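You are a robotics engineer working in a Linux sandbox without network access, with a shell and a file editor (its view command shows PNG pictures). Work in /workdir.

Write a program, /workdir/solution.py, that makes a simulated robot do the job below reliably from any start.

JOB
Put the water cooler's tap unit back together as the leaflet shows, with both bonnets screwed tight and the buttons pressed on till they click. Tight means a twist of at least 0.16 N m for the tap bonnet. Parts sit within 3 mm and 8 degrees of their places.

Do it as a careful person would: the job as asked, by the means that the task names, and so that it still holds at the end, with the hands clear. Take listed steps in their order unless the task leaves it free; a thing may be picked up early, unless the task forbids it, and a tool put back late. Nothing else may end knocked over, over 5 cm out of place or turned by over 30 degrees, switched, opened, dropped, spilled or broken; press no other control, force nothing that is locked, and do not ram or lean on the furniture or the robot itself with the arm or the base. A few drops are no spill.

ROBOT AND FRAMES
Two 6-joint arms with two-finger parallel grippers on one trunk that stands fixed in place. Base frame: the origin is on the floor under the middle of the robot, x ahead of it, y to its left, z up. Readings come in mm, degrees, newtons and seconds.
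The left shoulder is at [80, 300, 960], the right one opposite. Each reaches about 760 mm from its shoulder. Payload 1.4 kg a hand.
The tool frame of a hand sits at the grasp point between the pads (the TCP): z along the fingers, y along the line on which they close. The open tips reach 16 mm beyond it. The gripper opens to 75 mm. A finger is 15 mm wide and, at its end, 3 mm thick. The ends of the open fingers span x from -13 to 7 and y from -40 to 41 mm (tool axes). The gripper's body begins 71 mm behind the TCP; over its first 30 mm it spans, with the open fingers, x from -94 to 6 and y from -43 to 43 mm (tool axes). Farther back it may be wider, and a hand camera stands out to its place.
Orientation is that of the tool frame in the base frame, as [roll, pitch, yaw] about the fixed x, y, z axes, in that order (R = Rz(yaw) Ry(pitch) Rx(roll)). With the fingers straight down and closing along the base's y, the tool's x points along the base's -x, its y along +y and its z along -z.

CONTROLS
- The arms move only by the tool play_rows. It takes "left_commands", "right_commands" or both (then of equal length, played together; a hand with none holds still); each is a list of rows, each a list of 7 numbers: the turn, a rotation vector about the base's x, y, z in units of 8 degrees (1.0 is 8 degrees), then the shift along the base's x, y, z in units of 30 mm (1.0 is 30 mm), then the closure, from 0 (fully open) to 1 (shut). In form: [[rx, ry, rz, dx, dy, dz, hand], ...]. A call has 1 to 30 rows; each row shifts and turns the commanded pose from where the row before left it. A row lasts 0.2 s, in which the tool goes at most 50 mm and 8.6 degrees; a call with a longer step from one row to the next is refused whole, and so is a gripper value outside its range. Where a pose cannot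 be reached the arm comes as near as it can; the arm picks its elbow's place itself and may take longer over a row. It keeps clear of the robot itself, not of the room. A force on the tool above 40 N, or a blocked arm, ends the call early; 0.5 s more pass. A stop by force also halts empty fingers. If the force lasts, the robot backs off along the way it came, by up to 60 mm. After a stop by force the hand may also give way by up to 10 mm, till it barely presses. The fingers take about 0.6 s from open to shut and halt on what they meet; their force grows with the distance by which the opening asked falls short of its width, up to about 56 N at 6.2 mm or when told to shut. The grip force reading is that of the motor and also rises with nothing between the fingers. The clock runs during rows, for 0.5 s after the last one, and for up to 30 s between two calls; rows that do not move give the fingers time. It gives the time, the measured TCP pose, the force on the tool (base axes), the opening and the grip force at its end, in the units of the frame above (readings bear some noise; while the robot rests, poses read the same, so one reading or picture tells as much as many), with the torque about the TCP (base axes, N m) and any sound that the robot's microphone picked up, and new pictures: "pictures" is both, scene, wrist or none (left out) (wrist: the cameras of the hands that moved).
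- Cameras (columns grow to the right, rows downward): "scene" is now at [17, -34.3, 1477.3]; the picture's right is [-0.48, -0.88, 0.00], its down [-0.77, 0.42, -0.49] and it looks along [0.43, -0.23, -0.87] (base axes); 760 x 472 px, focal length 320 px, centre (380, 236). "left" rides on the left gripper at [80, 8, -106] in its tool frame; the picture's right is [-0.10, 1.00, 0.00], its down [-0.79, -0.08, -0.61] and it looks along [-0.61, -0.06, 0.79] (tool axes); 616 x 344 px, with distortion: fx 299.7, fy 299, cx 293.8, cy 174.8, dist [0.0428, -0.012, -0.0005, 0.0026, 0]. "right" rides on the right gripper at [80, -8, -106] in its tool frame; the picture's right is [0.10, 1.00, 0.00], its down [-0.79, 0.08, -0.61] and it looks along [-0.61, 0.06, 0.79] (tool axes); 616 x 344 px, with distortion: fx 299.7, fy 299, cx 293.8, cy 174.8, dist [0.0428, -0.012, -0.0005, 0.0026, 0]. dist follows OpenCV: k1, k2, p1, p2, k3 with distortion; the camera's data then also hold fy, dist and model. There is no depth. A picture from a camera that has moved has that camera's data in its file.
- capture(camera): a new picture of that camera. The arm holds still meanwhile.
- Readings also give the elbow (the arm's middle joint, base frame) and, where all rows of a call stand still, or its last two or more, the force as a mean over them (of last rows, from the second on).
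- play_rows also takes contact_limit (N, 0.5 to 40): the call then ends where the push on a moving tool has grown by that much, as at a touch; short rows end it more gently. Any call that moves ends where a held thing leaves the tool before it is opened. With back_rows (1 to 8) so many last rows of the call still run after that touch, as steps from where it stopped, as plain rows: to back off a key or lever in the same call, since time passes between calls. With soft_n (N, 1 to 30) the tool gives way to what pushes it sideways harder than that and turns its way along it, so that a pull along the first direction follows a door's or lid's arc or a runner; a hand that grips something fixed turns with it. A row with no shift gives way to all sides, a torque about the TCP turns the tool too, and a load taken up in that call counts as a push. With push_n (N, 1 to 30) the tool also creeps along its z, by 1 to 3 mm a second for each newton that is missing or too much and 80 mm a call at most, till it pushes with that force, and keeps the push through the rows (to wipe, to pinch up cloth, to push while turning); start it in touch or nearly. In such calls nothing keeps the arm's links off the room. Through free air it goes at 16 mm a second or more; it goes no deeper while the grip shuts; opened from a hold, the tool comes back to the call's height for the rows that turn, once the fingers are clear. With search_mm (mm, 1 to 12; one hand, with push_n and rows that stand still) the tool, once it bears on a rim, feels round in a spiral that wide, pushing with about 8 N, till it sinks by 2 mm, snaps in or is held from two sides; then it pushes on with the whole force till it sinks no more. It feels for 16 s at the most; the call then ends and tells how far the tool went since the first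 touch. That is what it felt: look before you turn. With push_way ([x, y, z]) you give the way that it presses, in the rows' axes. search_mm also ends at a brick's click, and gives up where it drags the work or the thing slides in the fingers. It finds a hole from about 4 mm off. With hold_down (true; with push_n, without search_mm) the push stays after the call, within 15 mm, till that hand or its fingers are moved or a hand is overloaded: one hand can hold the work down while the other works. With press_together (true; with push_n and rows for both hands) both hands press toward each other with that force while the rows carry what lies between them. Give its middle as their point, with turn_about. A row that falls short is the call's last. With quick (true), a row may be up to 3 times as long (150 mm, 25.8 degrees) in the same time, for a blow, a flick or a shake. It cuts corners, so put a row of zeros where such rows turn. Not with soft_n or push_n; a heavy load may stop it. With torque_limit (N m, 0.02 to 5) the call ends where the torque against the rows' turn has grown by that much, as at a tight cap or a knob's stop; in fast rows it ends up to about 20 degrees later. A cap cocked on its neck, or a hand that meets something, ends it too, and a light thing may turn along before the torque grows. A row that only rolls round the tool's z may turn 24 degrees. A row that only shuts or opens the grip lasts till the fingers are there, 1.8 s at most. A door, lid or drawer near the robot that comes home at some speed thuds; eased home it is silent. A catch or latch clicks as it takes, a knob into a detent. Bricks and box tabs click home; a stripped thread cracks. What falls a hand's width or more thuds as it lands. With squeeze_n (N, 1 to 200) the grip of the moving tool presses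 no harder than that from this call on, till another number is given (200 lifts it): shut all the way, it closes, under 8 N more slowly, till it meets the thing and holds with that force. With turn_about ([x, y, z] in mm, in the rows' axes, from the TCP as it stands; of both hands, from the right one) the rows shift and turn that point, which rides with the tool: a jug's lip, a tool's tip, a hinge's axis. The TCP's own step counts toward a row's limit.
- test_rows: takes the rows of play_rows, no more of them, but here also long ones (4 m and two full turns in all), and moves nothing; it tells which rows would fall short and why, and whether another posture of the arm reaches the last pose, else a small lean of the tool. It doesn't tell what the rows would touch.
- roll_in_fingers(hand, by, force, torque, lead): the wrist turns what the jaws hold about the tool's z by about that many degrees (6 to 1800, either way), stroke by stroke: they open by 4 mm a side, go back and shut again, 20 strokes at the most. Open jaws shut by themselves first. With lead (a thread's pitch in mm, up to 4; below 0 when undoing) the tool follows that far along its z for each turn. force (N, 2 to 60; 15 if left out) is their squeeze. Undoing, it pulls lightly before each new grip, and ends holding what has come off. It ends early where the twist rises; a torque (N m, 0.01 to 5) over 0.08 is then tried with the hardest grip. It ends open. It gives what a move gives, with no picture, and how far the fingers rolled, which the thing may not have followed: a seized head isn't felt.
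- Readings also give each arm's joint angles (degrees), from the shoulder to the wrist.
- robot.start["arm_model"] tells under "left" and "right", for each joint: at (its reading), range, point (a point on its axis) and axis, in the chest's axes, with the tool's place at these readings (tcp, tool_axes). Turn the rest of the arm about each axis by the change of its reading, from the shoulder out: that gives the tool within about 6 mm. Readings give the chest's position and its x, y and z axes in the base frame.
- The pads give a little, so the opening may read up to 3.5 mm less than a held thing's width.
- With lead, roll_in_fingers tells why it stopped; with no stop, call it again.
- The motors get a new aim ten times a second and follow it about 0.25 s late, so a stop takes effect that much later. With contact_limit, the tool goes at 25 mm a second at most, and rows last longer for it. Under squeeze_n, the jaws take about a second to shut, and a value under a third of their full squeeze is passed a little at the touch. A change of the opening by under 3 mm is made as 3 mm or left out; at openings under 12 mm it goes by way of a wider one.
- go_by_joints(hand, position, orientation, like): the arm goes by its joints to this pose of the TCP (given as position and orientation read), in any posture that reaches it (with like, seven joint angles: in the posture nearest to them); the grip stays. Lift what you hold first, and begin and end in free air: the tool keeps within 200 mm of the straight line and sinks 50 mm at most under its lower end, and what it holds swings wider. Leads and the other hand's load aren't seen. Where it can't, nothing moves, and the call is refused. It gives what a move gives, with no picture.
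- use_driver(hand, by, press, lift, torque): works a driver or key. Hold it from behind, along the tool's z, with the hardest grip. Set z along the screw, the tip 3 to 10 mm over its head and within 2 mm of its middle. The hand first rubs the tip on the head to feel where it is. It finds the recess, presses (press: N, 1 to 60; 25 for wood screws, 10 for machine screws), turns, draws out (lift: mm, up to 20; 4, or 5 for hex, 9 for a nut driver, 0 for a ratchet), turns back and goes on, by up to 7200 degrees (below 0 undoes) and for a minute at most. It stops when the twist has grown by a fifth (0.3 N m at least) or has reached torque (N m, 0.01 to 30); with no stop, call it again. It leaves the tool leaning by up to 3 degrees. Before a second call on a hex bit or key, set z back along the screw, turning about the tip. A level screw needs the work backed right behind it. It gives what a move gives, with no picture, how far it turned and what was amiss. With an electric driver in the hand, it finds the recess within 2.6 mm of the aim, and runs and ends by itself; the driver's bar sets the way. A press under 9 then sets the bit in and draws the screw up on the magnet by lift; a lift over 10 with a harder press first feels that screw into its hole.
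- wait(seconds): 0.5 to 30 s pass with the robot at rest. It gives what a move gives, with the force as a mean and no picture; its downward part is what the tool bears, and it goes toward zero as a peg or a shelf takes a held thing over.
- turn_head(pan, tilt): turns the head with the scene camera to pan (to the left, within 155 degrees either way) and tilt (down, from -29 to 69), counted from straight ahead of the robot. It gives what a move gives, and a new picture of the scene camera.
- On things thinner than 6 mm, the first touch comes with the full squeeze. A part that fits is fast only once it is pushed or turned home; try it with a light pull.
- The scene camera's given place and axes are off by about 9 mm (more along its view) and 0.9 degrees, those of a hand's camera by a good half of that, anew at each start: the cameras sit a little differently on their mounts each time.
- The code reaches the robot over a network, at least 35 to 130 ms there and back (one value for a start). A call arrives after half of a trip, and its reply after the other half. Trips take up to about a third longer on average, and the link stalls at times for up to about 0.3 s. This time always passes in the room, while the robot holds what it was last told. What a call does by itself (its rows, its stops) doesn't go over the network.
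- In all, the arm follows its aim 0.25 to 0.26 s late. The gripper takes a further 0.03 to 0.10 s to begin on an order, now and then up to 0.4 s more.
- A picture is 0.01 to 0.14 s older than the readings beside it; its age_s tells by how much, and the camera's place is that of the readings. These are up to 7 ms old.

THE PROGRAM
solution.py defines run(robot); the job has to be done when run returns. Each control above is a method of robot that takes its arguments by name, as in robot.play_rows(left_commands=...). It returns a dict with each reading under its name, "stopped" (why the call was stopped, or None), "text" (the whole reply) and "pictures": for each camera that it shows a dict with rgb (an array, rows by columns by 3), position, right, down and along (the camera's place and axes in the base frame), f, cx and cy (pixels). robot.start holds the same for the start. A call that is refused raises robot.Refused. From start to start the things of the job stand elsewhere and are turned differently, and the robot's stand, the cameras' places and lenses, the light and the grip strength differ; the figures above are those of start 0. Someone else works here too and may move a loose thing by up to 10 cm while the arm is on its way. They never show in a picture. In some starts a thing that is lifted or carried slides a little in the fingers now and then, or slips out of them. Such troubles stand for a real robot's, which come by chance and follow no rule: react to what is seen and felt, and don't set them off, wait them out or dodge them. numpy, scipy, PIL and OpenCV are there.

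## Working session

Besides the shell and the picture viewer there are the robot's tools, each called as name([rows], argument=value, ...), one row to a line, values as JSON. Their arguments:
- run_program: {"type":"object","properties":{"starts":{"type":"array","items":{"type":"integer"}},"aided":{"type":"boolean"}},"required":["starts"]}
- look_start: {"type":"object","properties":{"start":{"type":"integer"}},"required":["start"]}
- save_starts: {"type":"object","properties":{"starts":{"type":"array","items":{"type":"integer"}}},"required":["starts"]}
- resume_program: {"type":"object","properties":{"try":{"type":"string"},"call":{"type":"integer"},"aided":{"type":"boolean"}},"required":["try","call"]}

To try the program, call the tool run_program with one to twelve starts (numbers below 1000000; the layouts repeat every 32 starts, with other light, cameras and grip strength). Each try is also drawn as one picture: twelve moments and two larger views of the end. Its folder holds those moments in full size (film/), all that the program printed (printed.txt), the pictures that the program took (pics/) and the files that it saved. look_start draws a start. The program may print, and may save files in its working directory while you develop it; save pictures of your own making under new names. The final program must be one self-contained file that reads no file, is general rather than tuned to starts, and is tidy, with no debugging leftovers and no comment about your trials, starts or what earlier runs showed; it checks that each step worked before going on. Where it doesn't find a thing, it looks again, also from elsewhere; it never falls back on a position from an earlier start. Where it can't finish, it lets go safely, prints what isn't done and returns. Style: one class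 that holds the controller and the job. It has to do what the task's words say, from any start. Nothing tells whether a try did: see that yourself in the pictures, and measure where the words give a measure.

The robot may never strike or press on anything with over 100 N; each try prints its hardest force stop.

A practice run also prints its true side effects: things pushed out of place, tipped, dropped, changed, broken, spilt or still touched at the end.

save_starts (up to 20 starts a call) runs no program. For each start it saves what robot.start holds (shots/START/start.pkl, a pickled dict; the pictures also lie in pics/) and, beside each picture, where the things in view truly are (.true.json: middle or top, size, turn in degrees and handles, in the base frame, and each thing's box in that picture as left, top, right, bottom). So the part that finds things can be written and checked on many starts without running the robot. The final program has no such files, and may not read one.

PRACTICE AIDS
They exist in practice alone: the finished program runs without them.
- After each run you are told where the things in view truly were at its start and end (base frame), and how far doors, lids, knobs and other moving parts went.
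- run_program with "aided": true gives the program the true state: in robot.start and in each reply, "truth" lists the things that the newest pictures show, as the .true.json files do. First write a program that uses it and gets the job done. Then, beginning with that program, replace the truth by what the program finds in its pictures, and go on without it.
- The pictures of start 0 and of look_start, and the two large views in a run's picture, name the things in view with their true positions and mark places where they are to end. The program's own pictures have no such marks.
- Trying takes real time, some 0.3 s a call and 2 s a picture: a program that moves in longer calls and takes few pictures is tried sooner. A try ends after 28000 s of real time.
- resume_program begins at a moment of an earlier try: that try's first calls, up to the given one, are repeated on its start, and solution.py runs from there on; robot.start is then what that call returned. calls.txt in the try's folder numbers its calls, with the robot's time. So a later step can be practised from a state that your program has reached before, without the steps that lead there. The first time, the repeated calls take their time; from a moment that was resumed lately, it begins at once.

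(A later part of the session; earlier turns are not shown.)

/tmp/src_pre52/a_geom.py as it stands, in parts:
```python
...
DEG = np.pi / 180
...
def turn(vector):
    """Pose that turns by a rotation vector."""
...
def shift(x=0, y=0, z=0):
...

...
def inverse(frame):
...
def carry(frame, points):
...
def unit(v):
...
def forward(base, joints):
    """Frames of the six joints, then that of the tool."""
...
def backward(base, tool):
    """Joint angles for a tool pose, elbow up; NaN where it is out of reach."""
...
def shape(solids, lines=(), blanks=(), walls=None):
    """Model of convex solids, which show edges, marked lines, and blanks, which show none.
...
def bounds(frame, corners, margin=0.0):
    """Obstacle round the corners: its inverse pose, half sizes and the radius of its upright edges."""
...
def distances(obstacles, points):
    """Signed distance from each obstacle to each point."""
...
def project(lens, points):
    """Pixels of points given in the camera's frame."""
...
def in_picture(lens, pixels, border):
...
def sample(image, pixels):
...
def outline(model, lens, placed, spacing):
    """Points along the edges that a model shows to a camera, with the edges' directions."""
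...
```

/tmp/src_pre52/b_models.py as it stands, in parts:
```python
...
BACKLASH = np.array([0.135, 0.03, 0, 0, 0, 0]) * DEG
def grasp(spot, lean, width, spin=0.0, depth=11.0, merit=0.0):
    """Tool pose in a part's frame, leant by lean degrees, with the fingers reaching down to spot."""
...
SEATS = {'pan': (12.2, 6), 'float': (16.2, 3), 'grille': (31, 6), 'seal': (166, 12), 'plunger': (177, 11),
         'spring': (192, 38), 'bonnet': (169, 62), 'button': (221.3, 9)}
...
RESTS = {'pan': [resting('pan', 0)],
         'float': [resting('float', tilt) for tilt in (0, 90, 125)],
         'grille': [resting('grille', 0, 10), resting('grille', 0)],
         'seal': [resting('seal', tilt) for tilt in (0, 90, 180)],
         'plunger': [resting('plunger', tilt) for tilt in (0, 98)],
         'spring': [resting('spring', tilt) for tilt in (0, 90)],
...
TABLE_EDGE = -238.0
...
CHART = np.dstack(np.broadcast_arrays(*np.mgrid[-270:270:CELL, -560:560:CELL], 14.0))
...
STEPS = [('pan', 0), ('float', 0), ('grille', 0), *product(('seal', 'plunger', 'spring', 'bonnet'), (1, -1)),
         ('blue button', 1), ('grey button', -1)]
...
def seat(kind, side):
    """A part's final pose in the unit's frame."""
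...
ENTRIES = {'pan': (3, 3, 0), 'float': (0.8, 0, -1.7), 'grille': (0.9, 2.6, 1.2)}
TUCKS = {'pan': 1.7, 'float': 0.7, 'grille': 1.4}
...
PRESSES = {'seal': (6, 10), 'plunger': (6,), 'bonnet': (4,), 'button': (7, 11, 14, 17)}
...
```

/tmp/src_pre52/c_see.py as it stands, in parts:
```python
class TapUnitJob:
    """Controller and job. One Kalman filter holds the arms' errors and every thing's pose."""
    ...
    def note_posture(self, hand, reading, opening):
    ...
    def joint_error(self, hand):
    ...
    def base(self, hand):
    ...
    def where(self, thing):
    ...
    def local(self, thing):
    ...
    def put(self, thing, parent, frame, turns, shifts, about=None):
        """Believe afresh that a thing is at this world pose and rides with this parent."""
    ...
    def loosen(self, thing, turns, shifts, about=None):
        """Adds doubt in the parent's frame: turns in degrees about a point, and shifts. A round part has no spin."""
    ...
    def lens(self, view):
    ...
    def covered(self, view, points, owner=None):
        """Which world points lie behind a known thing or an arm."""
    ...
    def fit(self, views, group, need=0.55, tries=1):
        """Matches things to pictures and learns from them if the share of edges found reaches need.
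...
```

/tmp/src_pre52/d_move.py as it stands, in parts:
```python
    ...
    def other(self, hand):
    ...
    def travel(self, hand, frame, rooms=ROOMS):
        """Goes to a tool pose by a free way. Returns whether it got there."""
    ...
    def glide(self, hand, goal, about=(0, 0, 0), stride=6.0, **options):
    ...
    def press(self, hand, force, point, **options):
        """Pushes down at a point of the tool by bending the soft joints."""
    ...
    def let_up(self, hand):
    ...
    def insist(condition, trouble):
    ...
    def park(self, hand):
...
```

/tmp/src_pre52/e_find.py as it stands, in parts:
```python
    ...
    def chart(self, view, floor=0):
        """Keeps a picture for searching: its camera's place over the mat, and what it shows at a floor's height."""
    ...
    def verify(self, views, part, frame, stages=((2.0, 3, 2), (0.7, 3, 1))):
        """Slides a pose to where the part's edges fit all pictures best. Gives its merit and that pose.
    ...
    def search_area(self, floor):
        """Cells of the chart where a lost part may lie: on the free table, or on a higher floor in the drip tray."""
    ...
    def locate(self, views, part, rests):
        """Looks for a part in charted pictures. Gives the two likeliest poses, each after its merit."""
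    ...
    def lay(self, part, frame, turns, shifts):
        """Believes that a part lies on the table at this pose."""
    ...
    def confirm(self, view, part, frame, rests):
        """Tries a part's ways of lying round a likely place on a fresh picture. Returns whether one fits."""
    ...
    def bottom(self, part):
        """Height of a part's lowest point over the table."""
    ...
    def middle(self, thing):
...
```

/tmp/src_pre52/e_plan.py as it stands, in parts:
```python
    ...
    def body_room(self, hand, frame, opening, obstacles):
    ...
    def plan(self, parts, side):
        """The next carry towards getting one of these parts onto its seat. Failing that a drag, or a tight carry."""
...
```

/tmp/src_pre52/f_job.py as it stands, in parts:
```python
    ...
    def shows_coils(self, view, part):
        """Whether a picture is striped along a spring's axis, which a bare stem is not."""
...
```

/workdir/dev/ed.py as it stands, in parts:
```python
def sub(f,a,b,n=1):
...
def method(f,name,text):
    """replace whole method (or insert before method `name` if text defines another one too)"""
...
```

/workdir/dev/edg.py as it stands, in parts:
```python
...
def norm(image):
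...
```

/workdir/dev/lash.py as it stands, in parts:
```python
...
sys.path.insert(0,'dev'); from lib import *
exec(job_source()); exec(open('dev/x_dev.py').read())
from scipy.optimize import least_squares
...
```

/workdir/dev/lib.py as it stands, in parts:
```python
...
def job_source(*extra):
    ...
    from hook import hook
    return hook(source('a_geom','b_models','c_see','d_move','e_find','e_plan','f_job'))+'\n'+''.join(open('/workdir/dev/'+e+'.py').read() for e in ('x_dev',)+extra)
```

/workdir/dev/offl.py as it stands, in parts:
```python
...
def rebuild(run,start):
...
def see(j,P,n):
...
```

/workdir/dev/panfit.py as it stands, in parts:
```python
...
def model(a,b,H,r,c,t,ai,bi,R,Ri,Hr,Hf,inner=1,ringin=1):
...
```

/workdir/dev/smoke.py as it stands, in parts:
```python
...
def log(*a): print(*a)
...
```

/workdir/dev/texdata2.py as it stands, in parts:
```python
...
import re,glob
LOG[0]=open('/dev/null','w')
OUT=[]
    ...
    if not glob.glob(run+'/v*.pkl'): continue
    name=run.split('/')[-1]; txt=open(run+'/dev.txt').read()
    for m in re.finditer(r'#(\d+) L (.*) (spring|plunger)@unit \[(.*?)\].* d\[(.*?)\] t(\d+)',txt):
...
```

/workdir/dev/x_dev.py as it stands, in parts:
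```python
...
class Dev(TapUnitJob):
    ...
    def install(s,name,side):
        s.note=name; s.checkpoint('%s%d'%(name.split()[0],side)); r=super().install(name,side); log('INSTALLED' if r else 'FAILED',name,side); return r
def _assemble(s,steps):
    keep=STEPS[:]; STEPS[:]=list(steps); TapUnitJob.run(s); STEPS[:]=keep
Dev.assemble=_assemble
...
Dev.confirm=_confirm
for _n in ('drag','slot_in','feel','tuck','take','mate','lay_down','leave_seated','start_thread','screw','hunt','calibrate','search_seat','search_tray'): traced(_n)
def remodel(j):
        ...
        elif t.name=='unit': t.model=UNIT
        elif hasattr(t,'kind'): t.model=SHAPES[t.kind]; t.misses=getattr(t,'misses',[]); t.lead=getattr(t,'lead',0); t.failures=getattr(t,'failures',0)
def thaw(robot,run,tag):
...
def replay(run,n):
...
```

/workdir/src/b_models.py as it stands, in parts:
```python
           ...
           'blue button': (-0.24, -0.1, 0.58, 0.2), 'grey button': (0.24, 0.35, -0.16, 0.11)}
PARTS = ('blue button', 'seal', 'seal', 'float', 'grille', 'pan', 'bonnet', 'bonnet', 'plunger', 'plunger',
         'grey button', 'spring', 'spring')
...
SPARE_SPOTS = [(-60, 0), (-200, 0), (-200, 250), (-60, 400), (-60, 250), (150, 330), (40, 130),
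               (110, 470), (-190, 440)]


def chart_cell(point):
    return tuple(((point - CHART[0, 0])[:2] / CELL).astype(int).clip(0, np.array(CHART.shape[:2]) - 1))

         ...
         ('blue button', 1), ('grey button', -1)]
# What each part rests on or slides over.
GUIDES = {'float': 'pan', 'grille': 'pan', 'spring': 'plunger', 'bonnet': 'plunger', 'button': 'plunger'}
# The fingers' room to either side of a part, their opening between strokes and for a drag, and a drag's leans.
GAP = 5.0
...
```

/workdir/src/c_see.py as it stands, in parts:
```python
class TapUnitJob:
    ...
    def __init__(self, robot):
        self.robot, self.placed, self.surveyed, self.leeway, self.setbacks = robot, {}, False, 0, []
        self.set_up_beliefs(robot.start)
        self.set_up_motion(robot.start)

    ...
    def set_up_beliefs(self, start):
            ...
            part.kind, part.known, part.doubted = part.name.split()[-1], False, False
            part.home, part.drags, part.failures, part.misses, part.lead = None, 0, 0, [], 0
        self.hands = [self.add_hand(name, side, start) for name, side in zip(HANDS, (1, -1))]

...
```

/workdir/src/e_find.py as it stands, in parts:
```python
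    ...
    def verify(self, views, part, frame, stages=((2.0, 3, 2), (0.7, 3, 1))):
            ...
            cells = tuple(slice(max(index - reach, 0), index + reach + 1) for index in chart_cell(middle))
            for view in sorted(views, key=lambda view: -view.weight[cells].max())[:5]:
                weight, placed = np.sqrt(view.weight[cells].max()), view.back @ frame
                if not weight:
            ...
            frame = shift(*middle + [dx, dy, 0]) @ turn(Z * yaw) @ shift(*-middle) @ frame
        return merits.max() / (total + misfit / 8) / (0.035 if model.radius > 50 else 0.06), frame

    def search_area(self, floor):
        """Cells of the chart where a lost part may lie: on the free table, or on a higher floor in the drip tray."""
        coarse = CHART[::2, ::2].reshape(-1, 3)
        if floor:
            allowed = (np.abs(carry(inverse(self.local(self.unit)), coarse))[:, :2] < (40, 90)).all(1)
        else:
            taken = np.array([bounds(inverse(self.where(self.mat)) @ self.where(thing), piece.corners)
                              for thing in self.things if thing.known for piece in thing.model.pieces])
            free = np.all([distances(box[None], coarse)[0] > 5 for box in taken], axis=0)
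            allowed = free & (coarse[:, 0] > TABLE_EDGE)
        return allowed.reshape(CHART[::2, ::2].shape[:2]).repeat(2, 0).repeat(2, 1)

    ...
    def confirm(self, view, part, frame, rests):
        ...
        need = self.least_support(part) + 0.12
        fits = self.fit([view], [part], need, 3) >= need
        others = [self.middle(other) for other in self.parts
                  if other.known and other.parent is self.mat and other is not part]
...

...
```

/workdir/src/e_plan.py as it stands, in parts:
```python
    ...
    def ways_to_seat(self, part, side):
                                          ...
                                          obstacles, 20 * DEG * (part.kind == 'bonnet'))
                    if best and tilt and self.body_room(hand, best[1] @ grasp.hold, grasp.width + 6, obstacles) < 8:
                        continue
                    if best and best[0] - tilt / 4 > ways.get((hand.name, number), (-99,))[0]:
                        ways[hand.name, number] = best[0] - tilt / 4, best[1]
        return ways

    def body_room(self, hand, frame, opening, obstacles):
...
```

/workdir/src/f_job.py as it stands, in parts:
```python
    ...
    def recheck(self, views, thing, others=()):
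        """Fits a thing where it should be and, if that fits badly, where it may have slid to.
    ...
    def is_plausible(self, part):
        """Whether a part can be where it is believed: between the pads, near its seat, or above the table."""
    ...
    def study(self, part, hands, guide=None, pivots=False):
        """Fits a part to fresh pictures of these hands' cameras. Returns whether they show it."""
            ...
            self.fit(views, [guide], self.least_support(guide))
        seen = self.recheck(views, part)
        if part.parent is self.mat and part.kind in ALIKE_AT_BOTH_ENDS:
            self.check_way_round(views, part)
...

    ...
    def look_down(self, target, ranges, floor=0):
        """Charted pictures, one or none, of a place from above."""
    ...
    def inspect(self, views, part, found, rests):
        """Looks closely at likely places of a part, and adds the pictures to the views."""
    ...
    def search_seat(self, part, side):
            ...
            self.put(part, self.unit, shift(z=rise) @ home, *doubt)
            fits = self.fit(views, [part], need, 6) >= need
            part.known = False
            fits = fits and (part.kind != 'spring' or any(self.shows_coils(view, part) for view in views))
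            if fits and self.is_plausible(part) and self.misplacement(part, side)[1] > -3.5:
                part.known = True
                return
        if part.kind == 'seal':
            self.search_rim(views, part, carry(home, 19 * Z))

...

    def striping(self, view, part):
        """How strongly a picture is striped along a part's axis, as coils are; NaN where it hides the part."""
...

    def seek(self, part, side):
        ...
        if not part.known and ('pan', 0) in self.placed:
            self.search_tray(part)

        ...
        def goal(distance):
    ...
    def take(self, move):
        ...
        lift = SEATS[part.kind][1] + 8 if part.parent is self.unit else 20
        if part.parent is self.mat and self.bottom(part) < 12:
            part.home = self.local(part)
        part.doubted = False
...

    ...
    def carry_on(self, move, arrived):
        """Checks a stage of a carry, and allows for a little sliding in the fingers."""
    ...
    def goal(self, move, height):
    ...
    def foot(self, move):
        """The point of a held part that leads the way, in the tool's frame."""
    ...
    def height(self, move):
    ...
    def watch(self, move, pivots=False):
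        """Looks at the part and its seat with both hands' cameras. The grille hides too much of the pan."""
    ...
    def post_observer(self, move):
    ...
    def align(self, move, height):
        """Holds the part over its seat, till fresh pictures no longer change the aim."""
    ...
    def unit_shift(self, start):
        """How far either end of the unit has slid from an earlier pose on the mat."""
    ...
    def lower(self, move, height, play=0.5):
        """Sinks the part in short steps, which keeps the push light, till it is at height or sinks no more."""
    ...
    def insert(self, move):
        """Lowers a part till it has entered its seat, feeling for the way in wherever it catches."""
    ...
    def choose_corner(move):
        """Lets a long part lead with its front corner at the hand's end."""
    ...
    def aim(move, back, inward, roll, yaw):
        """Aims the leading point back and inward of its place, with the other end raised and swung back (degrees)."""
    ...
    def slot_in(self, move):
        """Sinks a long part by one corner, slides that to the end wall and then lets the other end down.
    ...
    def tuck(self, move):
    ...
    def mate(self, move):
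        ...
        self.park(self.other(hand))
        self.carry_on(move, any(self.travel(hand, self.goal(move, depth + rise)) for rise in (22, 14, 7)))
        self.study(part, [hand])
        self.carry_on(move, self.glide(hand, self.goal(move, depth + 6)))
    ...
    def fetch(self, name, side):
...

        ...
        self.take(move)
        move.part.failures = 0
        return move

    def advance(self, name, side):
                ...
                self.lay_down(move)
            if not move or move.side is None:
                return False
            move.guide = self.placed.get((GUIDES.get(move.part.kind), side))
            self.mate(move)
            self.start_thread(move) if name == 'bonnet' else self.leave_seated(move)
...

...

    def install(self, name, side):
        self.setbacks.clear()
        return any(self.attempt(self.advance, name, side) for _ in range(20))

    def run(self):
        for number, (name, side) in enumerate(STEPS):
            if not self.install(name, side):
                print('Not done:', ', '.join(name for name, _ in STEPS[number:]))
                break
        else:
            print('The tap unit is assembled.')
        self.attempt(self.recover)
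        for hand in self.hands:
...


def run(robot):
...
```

```bash
cd /workdir; export OMP_NUM_THREADS=1 OPENBLAS_NUM_THREADS=1; python3 - <<'E'
import sys; sys.path.insert(0,'dev')
from ed import *
# --- elbow
sub('e_plan','''                    if best and tilt and self.body_room(hand, best[1] @ grasp.hold, grasp.width + 6, obstacles) < 8:
                        continue
                    if best and best[0] - tilt / 4 > ways.get((hand.name, number), (-99,))[0]:
                        ways[hand.name, number] = best[0] - tilt / 4, best[1]
        return ways
''','''                    if not best or tilt and self.body_room(hand, best[1] @ grasp.hold, grasp.width + 6, obstacles) < 8:
                        continue
                    rating = best[0] - tilt / 4 - self.stretch(hand, shift(z=rise) @ best[1] @ grasp.hold) / 2.5
                    if rating > ways.get((hand.name, number), (-99,))[0]:
                        ways[hand.name, number] = rating, best[1]
        return ways

    def stretch(self, hand, frame):
        """Degrees by which a tool pose leaves the elbow straighter than is good for fine moves."""
        joints = np.nan_to_num(backward(self.base(hand), frame))
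        return max(52 - joints[2] / DEG + max(self.joint_error(hand)[2] / DEG, 0), 0)
''')
sub('f_job','''        self.carry_on(move, any(self.travel(hand, self.goal(move, depth + rise)) for rise in (22, 14, 7)))
''','''        rises = [rise for rise in (22, 14) if self.stretch(hand, self.goal(move, depth + rise)) < 16] + [7]
        self.carry_on(move, any(self.travel(hand, self.goal(move, depth + rise)) for rise in rises))
''')
# --- stripes
method('f_job','striping','''    def lacks_coils(self, views, part):
        """Whether a supposed spring is in sight but not finely striped, and thus is something else."""
        if part.kind != 'spring' or part.parent.arm:
            return False
        return 0 <= max(self.striping(view, part) for view in views) < 0.07

    def striping(self, view, part):
        """How strongly a picture is striped along a part's axis; -1 where it hides the part."""
        frame, eye = self.where(part), self.where(view.camera)[:3, 3]
        spots = carry(frame, np.linspace(2, 15, 14)[:, None] * Z)
        corners = self.pixels(view, carry(frame, 0.75 * part.model.corners + 0.25 * part.model.middle))
        hides = self.covered(view, spots + 10 * unit(eye - spots)).mean() > 0.5
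        if hides or not in_picture(view.given, corners, 4).all():
            return -1
        inside = np.zeros(view.rgb.shape[:2], np.uint8)
        cv2.fillConvexPoly(inside, cv2.convexHull(corners.round().astype(np.int32)), 1)
        pixels, step = np.argwhere(inside)[None, :, ::-1], 1.5 * unit(np.diff(self.pixels(view, spots[::13]), axis=0))
        shades = cv2.GaussianBlur(np.log(view.rgb.astype(np.float32).mean(2) + 10), (0, 0), 0.5)
        before, here, after = (sample(shades, pixels + way * step) for way in (-1, 0, 1))
        return np.median(np.abs(before + after - 2 * here))
''')
sub('f_job','''        seen = self.recheck(views, part)
        if part.parent''','''        seen = self.recheck(views, part) and not self.lacks_coils(views, part)
        if part.parent''')
sub('f_job','''            fits = self.fit(views, [part], need, 6) >= need
            part.known = False
            fits = fits and (part.kind != 'spring' or any(self.shows_coils(view, part) for view in views))
            if fits and self.is_plausible(part) and self.misplacement(part, side)[1] > -3.5:
                part.known = True
                return
''','''            fits = self.fit(views, [part], need, 6) >= need and not self.lacks_coils(views, part)
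            part.known = fits and self.is_plausible(part) and self.misplacement(part, side)[1] > -3.5
            if part.known:
                return
''')
sub('e_find','''        fits = self.fit([view], [part], need, 3) >= need
''','''        fits = self.fit([view], [part], need, 3) >= need and not self.lacks_coils([view], part)
''')
# --- ledge
method('e_find','search_area','''    def search_area(self, floor):
        """Cells of the chart where a lost part may lie: free ones on the table, or on a shelf of the unit."""
        coarse = CHART[::2, ::2].reshape(-1, 3) + floor * Z
        taken = [bounds(inverse(self.where(self.mat)) @ self.where(thing), piece.corners) for thing in self.things
                 if thing.known for piece in (thing.model.walls if floor else thing.model.pieces)]
        allowed = np.all([distances(box[None], coarse)[0] > 5 for box in taken], axis=0) & (coarse[:, 0] > TABLE_EDGE)
        if floor:
            allowed &= (np.abs(carry(inverse(self.local(self.unit)), coarse))[:, :2] < SHELVES[floor]).all(1)
        return allowed.reshape(CHART[::2, ::2].shape[:2]).repeat(2, 0).repeat(2, 1)
''')
sub('b_models','''               (110, 470), (-190, 440)]
''','''               (110, 470), (-190, 440)]
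# Heights on the unit where a part can come to lie, and how far these shelves reach from the pan's middle.
BASE_TOP, GRILLE_TOP = 13, 40
SHELVES = {BASE_TOP: (52, 104), GRILLE_TOP: (40, 90)}
''')
method('f_job','seek','''    def is_over_unit(self, part):
        off = np.abs(self.middle(part) - self.where(self.unit)[:3, 3])
        return self.bottom(part) > 8 and (off[:2] < (75, 120)).all()

    def seek(self, part, side):
        """Looks for a lost part on the table and on the unit: where it was last seen first, unless that misled."""
        searches = [partial(self.hunt, part), partial(self.search_seat, part, side),
                    partial(self.search_shelf, part, BASE_TOP)]
        if self.is_over_unit(part) != (part.searches % 3 == 2):
            searches = searches[1:] + searches[:1]
        if ('grille', 0) in self.placed:
            searches.append(partial(self.search_shelf, part, GRILLE_TOP))
        part.searches += 1
        for search in searches:
            if not part.known:
                search()
''')
method('f_job','search_tray','''    def search_shelf(self, part, floor):
        """Looks for a part that has fallen onto the unit's base, into the pan or onto the grille."""
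        views, rests = [], [shift(z=floor) @ rest for rest in RESTS[part.kind]]
        for y in (-50, 50):
            views += self.look_down(carry(self.where(self.unit), [0, y, floor + 14]), (240, 310), floor)
        if views and part.model.radius < 50:
            self.inspect(views, part, self.locate(views, part, rests), rests)
''')
sub('f_job','''        if part.parent is self.mat and self.bottom(part) < 12:
''','''        if part.parent is self.mat and not self.is_over_unit(part):
''')
sub('f_job','''        move.part.failures = 0
        return move''','''        move.part.failures = move.part.searches = 0
        return move''')
sub('c_see','''            part.home, part.drags, part.failures, part.misses, part.lead = None, 0, 0, [], 0
''','''            part.home, part.misses, part.lead = None, [], 0
            part.drags = part.failures = part.searches = 0
''')
sub('dev/x_dev',"'search_tray'","'search_shelf','check_below'")
sub('dev/x_dev',"t.failures=getattr(t,'failures',0)","t.failures=getattr(t,'failures',0); t.searches=getattr(t,'searches',0)")
E
sed -n 1,22p src/a_geom.py; cat dev/x_run.py dev/x_e6.py dev/x_e4.py; cat dev/smoke.py
```

```text
"""Reassembles the tap unit of a water cooler with two soft arms and their cameras.

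Edge models of the unit and its parts are fitted to the pictures. One Kalman filter learns from those fits where
every thing is and how far the arms' readings are off, so that each grasp and each joining is steered by sight.

Lengths are in mm and poses are 4 x 4 matrices. Angles are in radians; tilts, leans and tolerances are in degrees.
"""
from itertools import product
from types import SimpleNamespace

import cv2
import numpy as np
from scipy.spatial import ConvexHull
from scipy.spatial.transform import Rotation

DEG = np.pi / 180
X, Y, Z = np.eye(3)
HANDS = ('left', 'right')
TABLE = 740.0


# ---------------------------------------------------------------- poses
KEEP=True
def run(robot):
    j=Dev(Wrap(robot)); guarded(j,j.run)
KEEP=True
def run(robot):
    j=thaw(robot,'042_start100','blue1')
    guarded(j,lambda: j.assemble(STEPS[-2:]))
KEEP=True
class Drop(Dev):
    armed=False; drops=(); step=None
    def install(s,name,side):
        s.step=(name,side); return super().install(name,side)
    def go(s,hand,joints,rooms=ROOMS):
        s.armed=bool(hand.held) and s.step in s.drops
        return super().go(hand,joints,rooms)
    def follow(s,hand,path,learn=True,lead=0,**o):
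        if not s.armed: return super().follow(hand,path,learn,lead,**o)
        s.armed=False; s.drops.remove(s.step); k=min(len(path),int(s.dice.integers(2,16)))
        super().follow(hand,path[:k]); log('DROP',s.step,k,'of',len(path),s.where(hand.held)[:3,3]-s.where(s.unit)[:3,3])
        s.set_opening(hand,hand.opening+14); s.robot.wait(seconds=1); s.set_opening(hand,0); s.let_up(hand); return False
def run(robot):
    j=Drop(Wrap(robot)); j.dice=np.random.default_rng(int(robot.start['pictures']['scene']['rgb'].sum()))
    j.drops=[STEPS[i] for i in j.dice.choice(len(STEPS),4,replace=False)]; log('drops',j.drops)
    guarded(j,j.run)
import sys,resource
sys.path.insert(0,'/workdir/dev'); from lib import *
exec(job_source())
def log(*a): print(*a)
run=sys.argv[1]; N=[int(f[-8:-4]) for f in sorted(glob.glob('/workdir/runs/%s/v*.pkl'%run))][5:14]; V=[]
for n in N:
    j,v,d=replay(run,n); j.fit([v],[j.unit,j.mat],.5); V.append(j.chart(v))
for p in j.parts:
    f=j.locate(V,p,RESTS[p.kind][:1])
    if f: j.lay(p,f[0][1],3,1.5)
print(resource.getrusage(0).ru_maxrss/1e3,'MB',time.process_time())
```

```bash
cd /workdir; export OMP_NUM_THREADS=1 OPENBLAS_NUM_THREADS=1; python3 - <<'E'
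import sys; sys.path.insert(0,'dev')
from ed import *
sub('f_job','spots + 10 * unit(eye - spots)','spots + 18 * unit(eye - spots)')
sub('a_geom','from itertools import product\n','from collections import Counter\nfrom functools import partial\nfrom itertools import product\n')
sub('c_see','''        self.robot, self.placed, self.surveyed, self.leeway, self.setbacks = robot, {}, False, 0, []
''','''        self.robot, self.surveyed, self.leeway, self.setbacks = robot, False, 0, []
        self.to_do, self.tries, self.placed = list(STEPS), Counter(), {}
''')
sub('b_models','''# The fingers' room''','''# What has to stand in a tap before a part goes on.
BELOW = {'plunger': 'seal', 'spring': 'plunger', 'bonnet': 'plunger'}
# The fingers' room''')
method('f_job','mate','''    def check_below(self, move):
        """Makes sure that the part underneath still sits. If not, its step and those after it are to do again."""
        name, side = BELOW[move.part.kind], move.side
        below = self.placed[name, side]
        for _ in range(2):
            seen = self.study(below, self.hands)
            if seen is None or seen and self.sits(below, side):
                return
        undone = [step for step in STEPS[STEPS.index((name, side)):] if step[1] == side and step in self.placed]
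        for step in undone:
            part = self.placed.pop(step)
            part.known = part is below and seen
        self.to_do = [step for step in STEPS if step in self.to_do + undone]
        self.insist(False, f'the {name} no longer sits')

    def mate(self, move):
        """Brings a held part home, trying again where it stays on a rim."""
        hand, part, depth = move.hand, move.part, SEATS[move.part.kind][1]
        if part.model.radius > 50:
            self.choose_corner(move)
        self.aim(move, *ENTRIES.get(part.kind, (0, 0))[:2], 3, 0.5)
        self.park(self.other(hand))
        rises = [rise for rise in (22, 14) if self.stretch(hand, self.goal(move, depth + rise)) < 16] + [7]
        self.carry_on(move, any(self.travel(hand, self.goal(move, depth + rise)) for rise in rises))
        self.study(part, [hand])
        self.carry_on(move, self.glide(hand, self.goal(move, depth + 6)))
        self.post_observer(move)
        self.setbacks.append(self.goal(move, 0))
        start, entry = self.local(self.unit), move.aside
        for _ in range(4):
            move.aside, self.sounds = entry, ''
            if part.kind in BELOW:
                self.check_below(move)
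            self.align(move, depth + 3)
            if part.kind == 'bonnet':
                self.lower(move, 22, 1)
                self.align(move, 20)
            if move.end:
                self.slot_in(move)
            elif self.insert(move):
                for force in PRESSES.get(part.kind, ()):
                    if 'snap' not in self.sounds:
                        self.press(hand, force, self.foot(move))
            self.let_up(hand)
            self.loosen(self.unit, (0, 0, 0.2), (0.3, 0.3, 0))
            self.doubt[hand.states[6:12], hand.states[6:12]] += BACKLASH ** 2
            if move.side and move.guide:
                self.loosen(move.guide, (0, 0, 0.1), (0.3, 0.3, 0))
            self.carry_on(move, True)
            self.tuck(move) if part.kind in TUCKS else self.watch(move)
            if self.is_home(move):
                return
            raised = shift(z=depth + 5 - self.height(move)) @ self.where(hand)
            self.carry_on(move, self.glide(hand, raised, learn=False))
            self.insist(self.unit_shift(start) < 10, f'the {part.name} drags the unit')
        self.insist(False, f'the {part.name} did not go home')
''')
sub('f_job','''            if not move or move.side is None:
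                return False
''','''            if not move or move.side is None:
                return False
            self.insist((move.part.name, move.side) == (name, side), f'found no place for the {move.part.name}')
''')
method('f_job','install','''    def install(self, name, side):
        """Works at a step till it is done, an earlier one has come undone, or the tries are used up."""
        self.setbacks.clear()
        while self.to_do[:1] == [(name, side)] and self.tries[name, side] < TRIES:
            self.tries[name, side] += 1
            if self.attempt(self.advance, name, side):
                self.to_do.remove((name, side))
''')
sub('f_job','''        for number, (name, side) in enumerate(STEPS):
            if not self.install(name, side):
                print('Not done:', ', '.join(name for name, _ in STEPS[number:]))
                break
        else:
            print('The tap unit is assembled.')
''','''        while self.to_do and self.tries[self.to_do[0]] < TRIES:
            self.install(*self.to_do[0])
        print('Not done: ' + ', '.join(name for name, _ in self.to_do) if self.to_do else 'The tap unit is assembled.')
''')
sub('b_models','''# What each part rests on or slides over.''','''TRIES = 20
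# What each part rests on or slides over.''')
sub('dev/x_dev',"r=super().install(name,side); log('INSTALLED' if r else 'FAILED',name,side); return r","super().install(name,side); log('INSTALLED' if (name,side) not in s.to_do else 'FAILED',name,side)")
sub('dev/x_dev',"    keep=STEPS[:]; STEPS[:]=list(steps); TapUnitJob.run(s); STEPS[:]=keep","    s.to_do=list(steps); s.tries=Counter(); TapUnitJob.run(s)")
E
cat > /tmp/t3.py <<'E'
import sys; sys.path.insert(0,'/workdir/dev')
from offl import *
import copy
j,P=rebuild('051_start510',510); j.report_fit=lambda *a:0
print(j.where(j.unit)[:3,3])
for name,side in STEPS[:7]:
    p=[p for p in j.parts if p.name==name and not p.known][0]; j.put(p,j.unit,j.where(j.unit)@seat(p.kind,side),0,0); j.placed[name,side]=p
p=[p for p in j.parts if p.kind=='spring'][0]
V=[see(j,P,n) for n in (531,536)]
for floor in (13,40):
    W=[]
    for n in (531,536):
        v=see(j,P,n); W.append(j.chart(v,floor))
    rests=[shift(z=floor)@r for r in RESTS['spring']]
    t=time.process_time(); F=TapUnitJob.locate(j,W,p,rests); print(floor,[(round(m,2),(carry(inverse(j.where(j.unit))@f,p.model.middle)).round(1),f[:3,2].round(2)) for m,f in F],time.process_time()-t)
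    for m,f in F:
        for n in (536,531):
            v=j.chart(see(j,P,n),floor); r=TapUnitJob.confirm(j,v,p,f,rests); print('  confirm',n,r,(j.middle(p)-j.where(j.unit)[:3,3]).round(1),j.where(p)[:3,2].round(2),'stripes',j.striping(v,p),'fit',j.fit([v],[p],9))
            if r:
                for h in j.hands: j.note_posture(h,forward(h.shoulder,np.array([40*h.side,3,88,72,0,0])*DEG)[-1],75)
                try: m=TapUnitJob.plan(j,[p],1); print('   plan',m.hand.name,m.pull,getattr(m,'number',0),getattr(m,'side',0),m.rating)
                except RuntimeError as e: print('   ',e)
            p.known=False
E
python3 /tmp/t3.py
```

```text
[546.3  27.6 740. ]
13 [(1.03, array([32.3, 92.7, 19.4]), array([-0.2, -1. ,  0. ])), (0.87, array([-46.4,  91.9,  19.4]), array([-0.1, -1. ,  0. ]))] 1.4273170000000004
  confirm 536 False [32.3 92.7 19.4] [-0.2 -1.   0. ] stripes -1 fit -1
  confirm 531 False [31.4 91.2 18.7] [ 0.5  0.8 -0. ] stripes 0.027819633 fit 0.6875
  confirm 536 False [-42.6  86.9  17.4] [-0.9  0.5 -0.1] stripes 0.024912834 fit 0.6666666666666666
  confirm 531 False [-46.8  92.1  19.4] [-0. -1.  0.] stripes 0.013550758 fit 0.7241379310344828
40 [(1.5, array([-0.9,  0.6, 46.4]), array([-0.9,  0.4,  0. ])), (0.98, array([-27.5,  77.9,  46.4]), array([-0., -1.,  0.]))] 1.967644689000002
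  confirm 536 False [-0.2  4.6 48.4] [-0.5  0.9  0.1] stripes 0.40599537 fit 0.46153846153846156
  confirm 531 False [-0.9  0.6 46.4] [-0.5  0.9  0. ] stripes 0.04532671 fit 0.4074074074074074
  confirm 536 False [-23.8  73.   44.8] [-1.   0.2 -0. ] stripes 0.03836155 fit 0.8235294117647058
  confirm 531 False [-43.   80.1  44.5] [-0.1 -1.   0.1] stripes 0.042930603 fit 0.7419354838709677
```

```bash
cd /workdir; export OMP_NUM_THREADS=1 OPENBLAS_NUM_THREADS=1; rm -f /tmp/a.png; cat > /tmp/t4.py <<'E'
exec(open('/tmp/t3.py').read().split('V=[see')[0])
T=[]
for n in (531,536,545):
    v=see(j,P,n); c=j.pixels(v,carry(j.where(j.unit),[-41,-80,19]))[0]; r=50
    im=cv2.warpAffine(v.rgb[...,::-1],np.array([[250/r,0,250-250/r*c[0]],[0,250/r,250-250/r*c[1]]]),(500,500),flags=cv2.INTER_CUBIC); cv2.circle(im,(250,250),4,(0,0,255),-1); T.append(im[::-1,::-1])
cv2.imwrite('/tmp/a.png',np.hstack(T))
W=[j.chart(see(j,P,n),13) for n in (531,536)]
rests=[shift(z=13)@r for r in RESTS['spring']]
for y in (-70,-80,-90):
  for yaw in (60,90,120):
    m,f=j.verify(W,p,j.local(j.unit)@shift(-41,y)@turn(Z*yaw*DEG)@rests[1],((2.5,4,2),(.8,3,1)))
    j.lay(p,j.where(j.mat)@f,0,0)
    print(y,yaw,round(m,2),carry(inverse(j.local(j.unit))@f,p.model.middle).round(1),f[:3,2].round(2),[round(j.striping(v,p),3) for v in W],[sample(v.colours,j.pixels(v,j.middle(p))[None]).round(2).tolist() for v in W]); p.known=False
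E
python3 /tmp/t4.py
```

```text
[546.3  27.6 740. ]
-70 60 0.9 [-43.5 -65.9  19.4] [0.3 1.  0. ] [-1, 0.191] [[[[0.36000001430511475, 0.3700000047683716, -0.1599999964237213]]], [[[0.6299999952316284, 0.36000001430511475, -0.15000000596046448]]]]
-70 90 0.17 [-43.6 -75.1  19.4] [-0.7  0.8  0. ] [-1, 0.141] [[[[0.36000001430511475, 0.3700000047683716, -0.1599999964237213]]], [[[-0.3799999952316284, 0.30000001192092896, -0.11999999731779099]]]]
-70 120 0.3 [-46.8 -58.4  19.4] [0.2 1.  0. ] [-1, 0.117] [[[[0.36000001430511475, 0.3700000047683716, -0.1599999964237213]]], [[[-0.36000001430511475, 0.3100000023841858, -0.10999999940395355]]]]
-80 60 0.39 [-46.9 -85.9  19.4] [0.7 0.7 0. ] [-1, 0.067] [[[[0.36000001430511475, 0.3700000047683716, -0.1599999964237213]]], [[[0.6499999761581421, 0.3700000047683716, -0.20000000298023224]]]]
-80 90 0.67 [-43.5 -90.8  19.4] [-0.1  1.   0. ] [-1, 0.015] [[[[0.36000001430511475, 0.3700000047683716, -0.1599999964237213]]], [[[0.6800000071525574, 0.3700000047683716, -0.20000000298023224]]]]
-80 120 0.56 [-46.8 -92.4  19.4] [-0.4  0.9  0. ] [-1, 0.021] [[[[0.36000001430511475, 0.3700000047683716, -0.1599999964237213]]], [[[0.7200000286102295, 0.3700000047683716, -0.1899999976158142]]]]
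-90 60 0.45 [-43.5 -89.9  19.4] [-0.1  1.   0. ] [-1, 0.015] [[[[0.36000001430511475, 0.3700000047683716, -0.1599999964237213]]], [[[0.6700000166893005, 0.3700000047683716, -0.20000000298023224]]]]
-90 90 0.67 [-43.5 -90.8  19.4] [-0.1  1.   0. ] [-1, 0.015] [[[[0.36000001430511475, 0.3700000047683716, -0.1599999964237213]]], [[[0.6800000071525574, 0.3700000047683716, -0.20000000298023224]]]]
-90 120 0.56 [-46.8 -92.4  19.4] [-0.4  0.9  0. ] [-1, 0.021] [[[[0.36000001430511475, 0.3700000047683716, -0.1599999964237213]]], [[[0.7200000286102295, 0.3700000047683716, -0.1899999976158142]]]]
```

View /tmp/a.png

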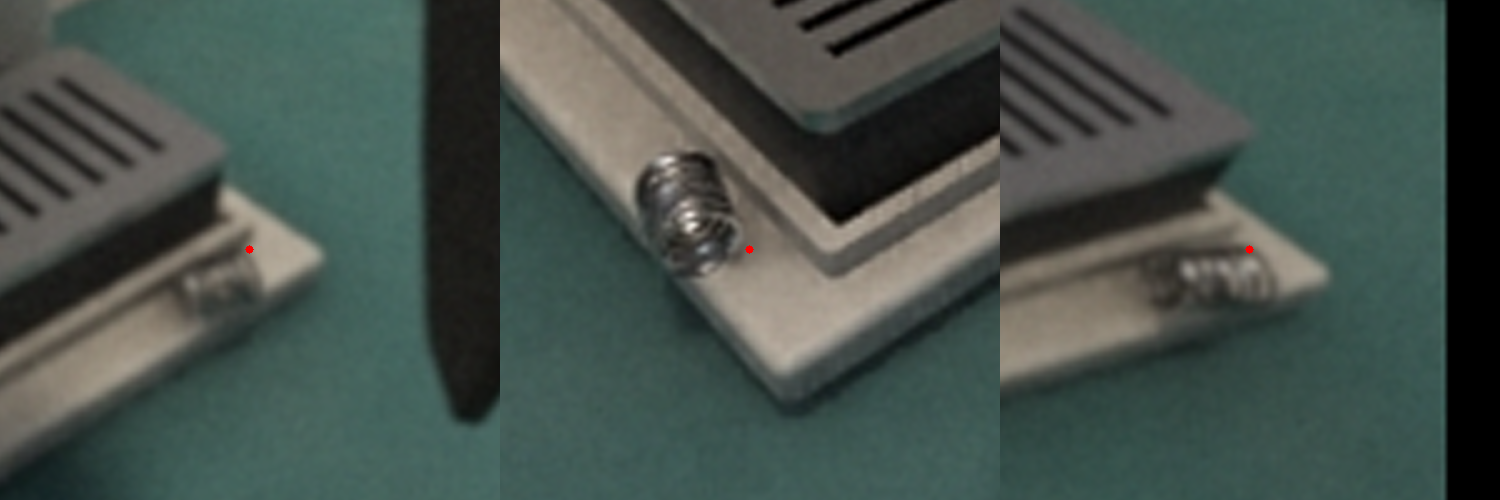

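```bash
cd /workdir; sed -n 236,347p src/a_geom.py
```

```text
            enter = np.where(rate <= -1e-9, crossing, 0).max(1).clip(0)
            leave = np.where(rate <= -1e-9, 1, crossing).min(1).clip(max=1)
            out[near] = enter < leave
    return out


# ---------------------------------------------------------------- pictures

def camera_pose(picture):
    axes = np.array([picture['right'], picture['down'], picture['along']], float).T
    return pose(Rotation.from_matrix(axes).as_matrix(), picture['position'])


def lens_of(picture):
    return SimpleNamespace(focal=np.array([picture['f'], picture.get('fy', picture['f'])]),
                           centre=np.array([picture['cx'], picture['cy']]),
                           dist=np.array(picture.get('dist', np.zeros(5)), float),
                           size=np.array(picture['rgb'].shape[1::-1]))


def bend_rays(lens, flat):
    x, y = flat.T
    k1, k2, p1, p2, k3 = lens.dist
    r2 = np.minimum(x * x + y * y, 2.5)
    radial = 1 + r2 * (k1 + r2 * (k2 + r2 * k3))
    return np.column_stack([x * radial + 2 * p1 * x * y + p2 * (r2 + 2 * x * x),
                            y * radial + p1 * (r2 + 2 * y * y) + 2 * p2 * x * y])


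def project(lens, points):
    """Pixels of points given in the camera's frame."""
    flat = np.clip(points[:, :2] / np.maximum(points[:, 2:], 1), -5, 5)
    return bend_rays(lens, flat) * lens.focal + lens.centre


def in_picture(lens, pixels, border):
    return ((pixels > border) & (pixels < lens.size - 1 - border)).all(-1)


def sample(image, pixels):
    grid = pixels.astype(np.float32).reshape(len(pixels), -1, 2)
    values = cv2.remap(image, grid, None, cv2.INTER_LINEAR, borderMode=cv2.BORDER_REPLICATE)
    return values.reshape(pixels.shape[:-1] + image.shape[2:])


def outline(model, lens, placed, spacing):
    """Points along the edges that a model shows to a camera, with the edges' directions."""
    eye = inverse(placed)[:3, 3]
    front = model.faces[..., :3] @ eye + model.faces[..., 3] > 0
    rim = front[:, 0] != front[:, 1]
    edges = np.flatnonzero(rim | (model.sharp & front.all(1)))
    start, end = model.corners[model.ends[edges].T]
    depth = np.maximum(np.linalg.norm((start + end) / 2 - eye, axis=1), 40)
    across = np.linalg.norm(np.cross(end - start, unit((start + end) / 2 - eye)), axis=1)
    steps = np.r_[0, np.cumsum(across * lens.focal[0] / depth / spacing)]
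    marks = np.arange(0.5, steps[-1])
    which = np.searchsorted(steps, marks) - 1
    share = (marks - steps[which]) / np.diff(steps)[which]
    points = start[which] + share[:, None] * (end - start)[which]
    way = unit(end - start)[which]
    outward = model.faces[edges[which], :, :3].sum(1) * rim[edges[which], None]
    way[(np.cross(way, points - eye) * outward).sum(1) < 0] *= -1
    return SimpleNamespace(points=points, way=way)


def subset(record, keep):
    return SimpleNamespace(**{name: value[keep] for name, value in vars(record).items()})


def pixel_rates(lens, camera, points):
    """How the pixels of world points move with a twist (turn about the origin, shift)."""
    local = carry(inverse(camera), points)
    rates = np.zeros((len(points), 2, 3))
    rates[:, 0, 0] = rates[:, 1, 1] = 1
    rates[:, :, 2] = -local[:, :2] / local[:, 2:]
    rates = (rates * lens.focal[:, None] / local[:, 2, None, None]) @ camera[:3, :3].T
    return np.concatenate([np.cross(points[:, None], rates), rates], axis=2)


def edge_image(rgb):
    """Picture in which changes of hue count for more than shadows, scaled by its grain."""
    image = cv2.GaussianBlur(rgb.astype(np.float32), (0, 0), 0.6)
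    red, green, blue = cv2.split(image)
    image = cv2.merge([(red + green + blue) / 3, 0.8 * (red - green), 0.6 * (blue - (red + green) / 2)])
    grain = np.median(np.linalg.norm(image[:, 2:] - image[:, :-2], axis=2))
    return image / max(grain, 1.0)


def find_edges(image, pixels, normals, reach):
    """Offset along each normal to the likeliest edge within reach, and that edge's strength."""
    steps = np.arange(-np.ceil(reach) - 1.5, np.ceil(reach) + 1.6, 0.5)
    tangents = normals[:, ::-1] * [1, -1]
    grid = (pixels[:, None, None] + steps[:, None, None] * normals[:, None, None]
            + np.array([-1.2, 0, 1.2])[:, None] * tangents[:, None, None])
    profile = sample(image, grid).mean(2)
    slope, steps = np.linalg.norm(profile[:, 4:] - profile[:, :-4], axis=2), steps[2:-2]
    before, here, after = slope[:, :-2], slope[:, 1:-1], slope[:, 2:]
    merit = (here >= before) * (here > after) * np.sqrt(here) * np.exp(-0.7 * (steps[1:-1] / reach) ** 2)
    rows, best = np.arange(len(pixels)), merit.argmax(1)
    before, here, after = before[rows, best], here[rows, best], after[rows, best]
    offset = steps[1:-1][best] + 0.25 * (after - before) / np.maximum(2 * here - before - after, 1e-6)
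    found = merit[rows, best] > 0
    return np.where(found, offset, 0), here * found


def edge_maps(image):
    """For eight directions, how clearly an edge with that normal runs through each pixel."""
    dx, dy = (cv2.Sobel(image, cv2.CV_32F, *order) / 4 for order in ((1, 0), (0, 1)))
    a, b = (cv2.GaussianBlur(v.sum(2), (0, 0), 0.8) for v in (dx * dx - dy * dy, 2 * dx * dy))
    power = cv2.GaussianBlur((dx * dx + dy * dy).sum(2), (0, 0), 0.8)
    clear = np.hypot(a, b) + 1e-6
    strength = clear / (power + 2.0) * power ** 0.25 / (power ** 0.25 + 1)
```

```bash
cd /workdir; export OMP_NUM_THREADS=1 OPENBLAS_NUM_THREADS=1; python3 - <<'E'
import sys,re; sys.path.insert(0,'dev')
from ed import *
s=open('src/f_job.py').read()
a=s.index('    def lacks_coils'); b=s.index('    def is_over_unit')
s=s[:a]+'''    def lacks_coils(self, views, part):
        """Whether a supposed spring is in sight but not finely striped, and thus is something else."""
        if part.kind != 'spring' or part.parent.arm:
            return False
        stripes, spots = [], carry(self.where(part), np.linspace(2, 15, 14)[:, None] * Z)
        for view in views:
            camera = self.where(view.camera)
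            hides = self.covered(view, spots + 18 * unit(camera[:3, 3] - spots)).mean() > 0.5
            if not hides and in_picture(view.given, self.pixels(view, spots), 12).all():
                stripes.append(striping(view.rgb, self.lens(view), part.model, inverse(camera) @ self.where(part)))
        return max(stripes, default=np.inf) < COIL_STRIPES

'''+s[b:]
open('src/f_job.py','w').write(s)
sub('a_geom','''def edge_maps(image):''','''def striping(rgb, lens, model, placed):
    """How strongly a picture is striped along the axis of a model, within its outline."""
    corners = project(lens, carry(placed, 0.75 * model.corners + 0.25 * model.middle)).clip(0, lens.size - 1)
    inside = cv2.fillConvexPoly(np.zeros(rgb.shape[:2], np.uint8), cv2.convexHull(corners.round().astype(np.int32)), 1)
    step = 1.5 * unit(np.diff(project(lens, carry(placed, [0 * Z, 2 * model.middle])), axis=0))
    shades = cv2.GaussianBlur(np.log(rgb.astype(np.float32).mean(2) + 10), (0, 0), 0.5)
    before, here, after = sample(shades, np.argwhere(inside)[:9999, ::-1] + np.array([-step, 0 * step, step]))
    return np.median(np.abs(before + after - 2 * here))


def edge_maps(image):''')
sub('b_models','''PARTS = (''','''# The least change of shade along a spring that shows its coils.
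COIL_STRIPES = 0.07
PARTS = (''')
sub('e_find','''            for view in sorted(views, key=lambda view: -view.weight[cells].max())[:5]:
''','''            views = sorted(views, key=lambda view: -view.weight[cells].max())
            for view in views[:5]:
''')
sub('e_find','''        return merits.max() / (total + misfit / 8) / (0.035 if model.radius > 50 else 0.06), frame
''','''        merit = merits.max() / (total + misfit / 8) / (0.035 if model.radius > 50 else 0.06)
        if part.kind == 'spring' and merit > 0.45:
            stripes = striping(views[0].rgb, views[0].lens, model, views[0].back @ frame)
            merit *= np.interp(stripes / COIL_STRIPES, (0.3, 1), (0.4, 1))
        return merit, frame
''')
E
sed -i 's/j.striping(v,p)/j.lacks_coils([v],p)/' /tmp/t3.py; python3 /tmp/t3.py
```

```text
[546.3  27.6 740. ]
13 [(0.81, array([-40.6, -67.3,  19.4]), array([-0.1, -1. ,  0. ])), (0.57, array([ 38.8, -83. ,  19.4]), array([ 0.6, -0.8,  0. ]))] 2.6227602989999994
  confirm 536 True [-42.4 -65.   18.9] [-0.3 -1.  -0. ] stripes False fit 0.90625
   plan right None 12 None 16.108722045584813
  confirm 531 False [-44.4 -65.8  19.1] [-0.3 -0.9  0. ] stripes False fit 0.92
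  confirm 536 False [ 38.4 -82.9  19.1] [-0.9 -0.5 -0. ] stripes False fit 0.5333333333333333
  confirm 531 False [ 38.8 -82.9  19.4] [ 0.6 -0.8  0. ] stripes False fit -1
40 [(1.43, array([-1.7, -1. , 46.4]), array([ 0.8, -0.7,  0. ])), (0.73, array([ 29. , -44.1,  46.4]), array([-0.6, -0.8,  0. ]))] 4.499754478
  confirm 536 False [ 4.2  3.3 48.3] [-1. -0. -0.] stripes False fit 0.7692307692307693
  confirm 531 True [-2.8 -0.6 45.7] [ 0.8 -0.7 -0. ] stripes False fit 0.4444444444444444
   plan left [-75.4   0.    0. ] 0 0 17.331748272390346
  confirm 536 False [ 10.8 -35.8  46. ] [ 1.  -0.1  0. ] stripes False fit 0.6363636363636364
  confirm 531 False [ 33.2 -46.7  48.2] [ 0.9 -0.5  0.1] stripes True fit 0.7307692307692307
```

```bash
cd /workdir; export OMP_NUM_THREADS=1 OPENBLAS_NUM_THREADS=1; cat > /tmp/t5.py <<'E'
import sys; sys.path.insert(0,'/workdir/dev')
from lib import *
exec(job_source())
import re,glob
LOG[0]=open('/dev/null','w')
for run in sorted(glob.glob('/workdir/runs/04[2-8]_*'))[int(sys.argv[1])::2]:
    name=run.split('/')[-1]; F=sorted(glob.glob(run+'/v*.pkl'))
    if len(F)<100 or not os.path.exists(run+'/ck_float0.pkl') or int(F[0][-8:-4])>10: continue
    old=re.findall(r'locate \d+ spring \[\((\d\.\d)',open(run+'/dev.txt').read())[:2]
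    V=[]
    for f in F[3:20]:
        n=int(f[-8:-4]); j,v,d=replay(name,n); j.robot=SimpleNamespace(n=0); j.report_fit=lambda *a:0
        j.recheck([v],j.unit,[j.mat]); V.append(j.chart(v)); truth=d['truth']
        if d['name']=='scene': break
    V=V[-9:]
    n,b=pickle.loads(open(run+'/ck_float0.pkl','rb').read()); k=Dev.__new__(Dev); vars(k).update(pickle.loads(b)); remodel(k)
    S=[p for p in k.parts if p.kind=='spring']; T=[carry(k.local(p),p.model.middle) for p in S]; out=[]
    for p in S: p.known=False
    for p in S:
        f=TapUnitJob.locate(k,V,p,RESTS['spring'][:1])
        if f:
            k.lay(p,f[0][1],3,1.5); out.append('%.1f(%.0fmm; 2nd %.1f)'%(f[0][0],min(np.linalg.norm(carry(k.local(p),p.model.middle)-t) for t in T),f[1][0] if len(f)>1 else 0))
    print(name,len(V),'old',old,'new',out,flush=True)
E
time (python3 /tmp/t5.py 0 > /tmp/e1.txt 2>&1 & python3 /tmp/t5.py 1 > /tmp/e2.txt 2>&1; wait); cat /tmp/e1.txt /tmp/e2.txt
```

```text
042_start100 9 old ['3.0', '3.2'] new ['3.1(0mm; 2nd 0.5)', '3.1(0mm; 2nd 0.5)']
042_start50 9 old ['2.3', '2.1'] new ['2.4(1mm; 2nd 2.3)', '2.3(0mm; 2nd 0.5)']
042_start56 9 old ['2.8', '2.6'] new ['2.8(0mm; 2nd 2.7)', '2.7(0mm; 2nd 0.5)']
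044_start27 9 old ['2.9', '2.4'] new ['2.9(0mm; 2nd 2.6)', '2.6(0mm; 2nd 0.7)']
044_start51 9 old ['2.6', '3.4'] new ['2.8(0mm; 2nd 2.5)', '2.5(0mm; 2nd 0.6)']
044_start61 9 old ['2.3', '2.3'] new ['2.5(1mm; 2nd 2.3)', '2.3(0mm; 2nd 0.0)']
045_start62 9 old ['2.3', '2.0'] new ['2.3(0mm; 2nd 0.7)', '1.9(1mm; 2nd 0.7)']
047_start329 9 old ['2.3', '2.2'] new ['2.3(0mm; 2nd 2.2)', '2.2(0mm; 2nd 0.0)']
048_start417 9 old ['2.4', '2.4'] new ['2.2(0mm; 2nd 2.2)', '2.2(1mm; 2nd 0.8)']
048_start419 9 old ['2.3', '1.0'] new ['2.3(1mm; 2nd 0.7)', '1.0(2mm; 2nd 0.7)']
048_start426 9 old ['3.6', '2.4'] new ['3.6(0mm; 2nd 2.4)', '2.4(0mm; 2nd 0.6)']
048_start429 9 old ['1.9', '2.2'] new ['1.9(0mm; 2nd 0.5)', '2.2(0mm; 2nd 0.6)']
042_start49 9 old ['2.1', '2.7'] new ['2.1(0mm; 2nd 0.7)', '2.1(1mm; 2nd 0.8)']
042_start55 9 old ['2.4', '2.4'] new ['2.4(1mm; 2nd 2.4)', '2.4(0mm; 2nd 0.8)']
044_start30 9 old ['2.2', '1.6'] new ['2.2(0mm; 2nd 0.6)', '1.1(1mm; 2nd 0.7)']
044_start54 9 old ['3.0', '1.6'] new ['3.0(0mm; 2nd 2.4)', '2.4(2mm; 2nd 0.8)']
045_start59 9 old ['2.8', '2.5'] new ['2.8(0mm; 2nd 2.5)', '2.5(0mm; 2nd 0.6)']
045_start83 9 old ['2.8', '2.3'] new ['3.0(0mm; 2nd 2.2)', '2.2(1mm; 2nd 0.7)']
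047_start326 9 old ['2.0', '1.6'] new ['2.0(0mm; 2nd 1.2)', '1.6(0mm; 2nd 0.7)']
048_start416 9 old ['2.9', '1.9'] new ['2.9(0mm; 2nd 1.9)', '1.9(0mm; 2nd 0.5)']
048_start420 9 old ['2.9', '3.0'] new ['2.9(0mm; 2nd 0.7)', '3.0(0mm; 2nd 0.7)']
048_start424 9 old ['2.5', '2.2'] new ['2.5(1mm; 2nd 2.2)', '2.2(0mm; 2nd 0.5)']
048_start428 9 old ['2.7', '2.2'] new ['2.6(0mm; 2nd 2.2)', '2.2(1mm; 2nd 0.9)']
real	0m55.538s
user	1m45.720s
sys	0m0.961s
```

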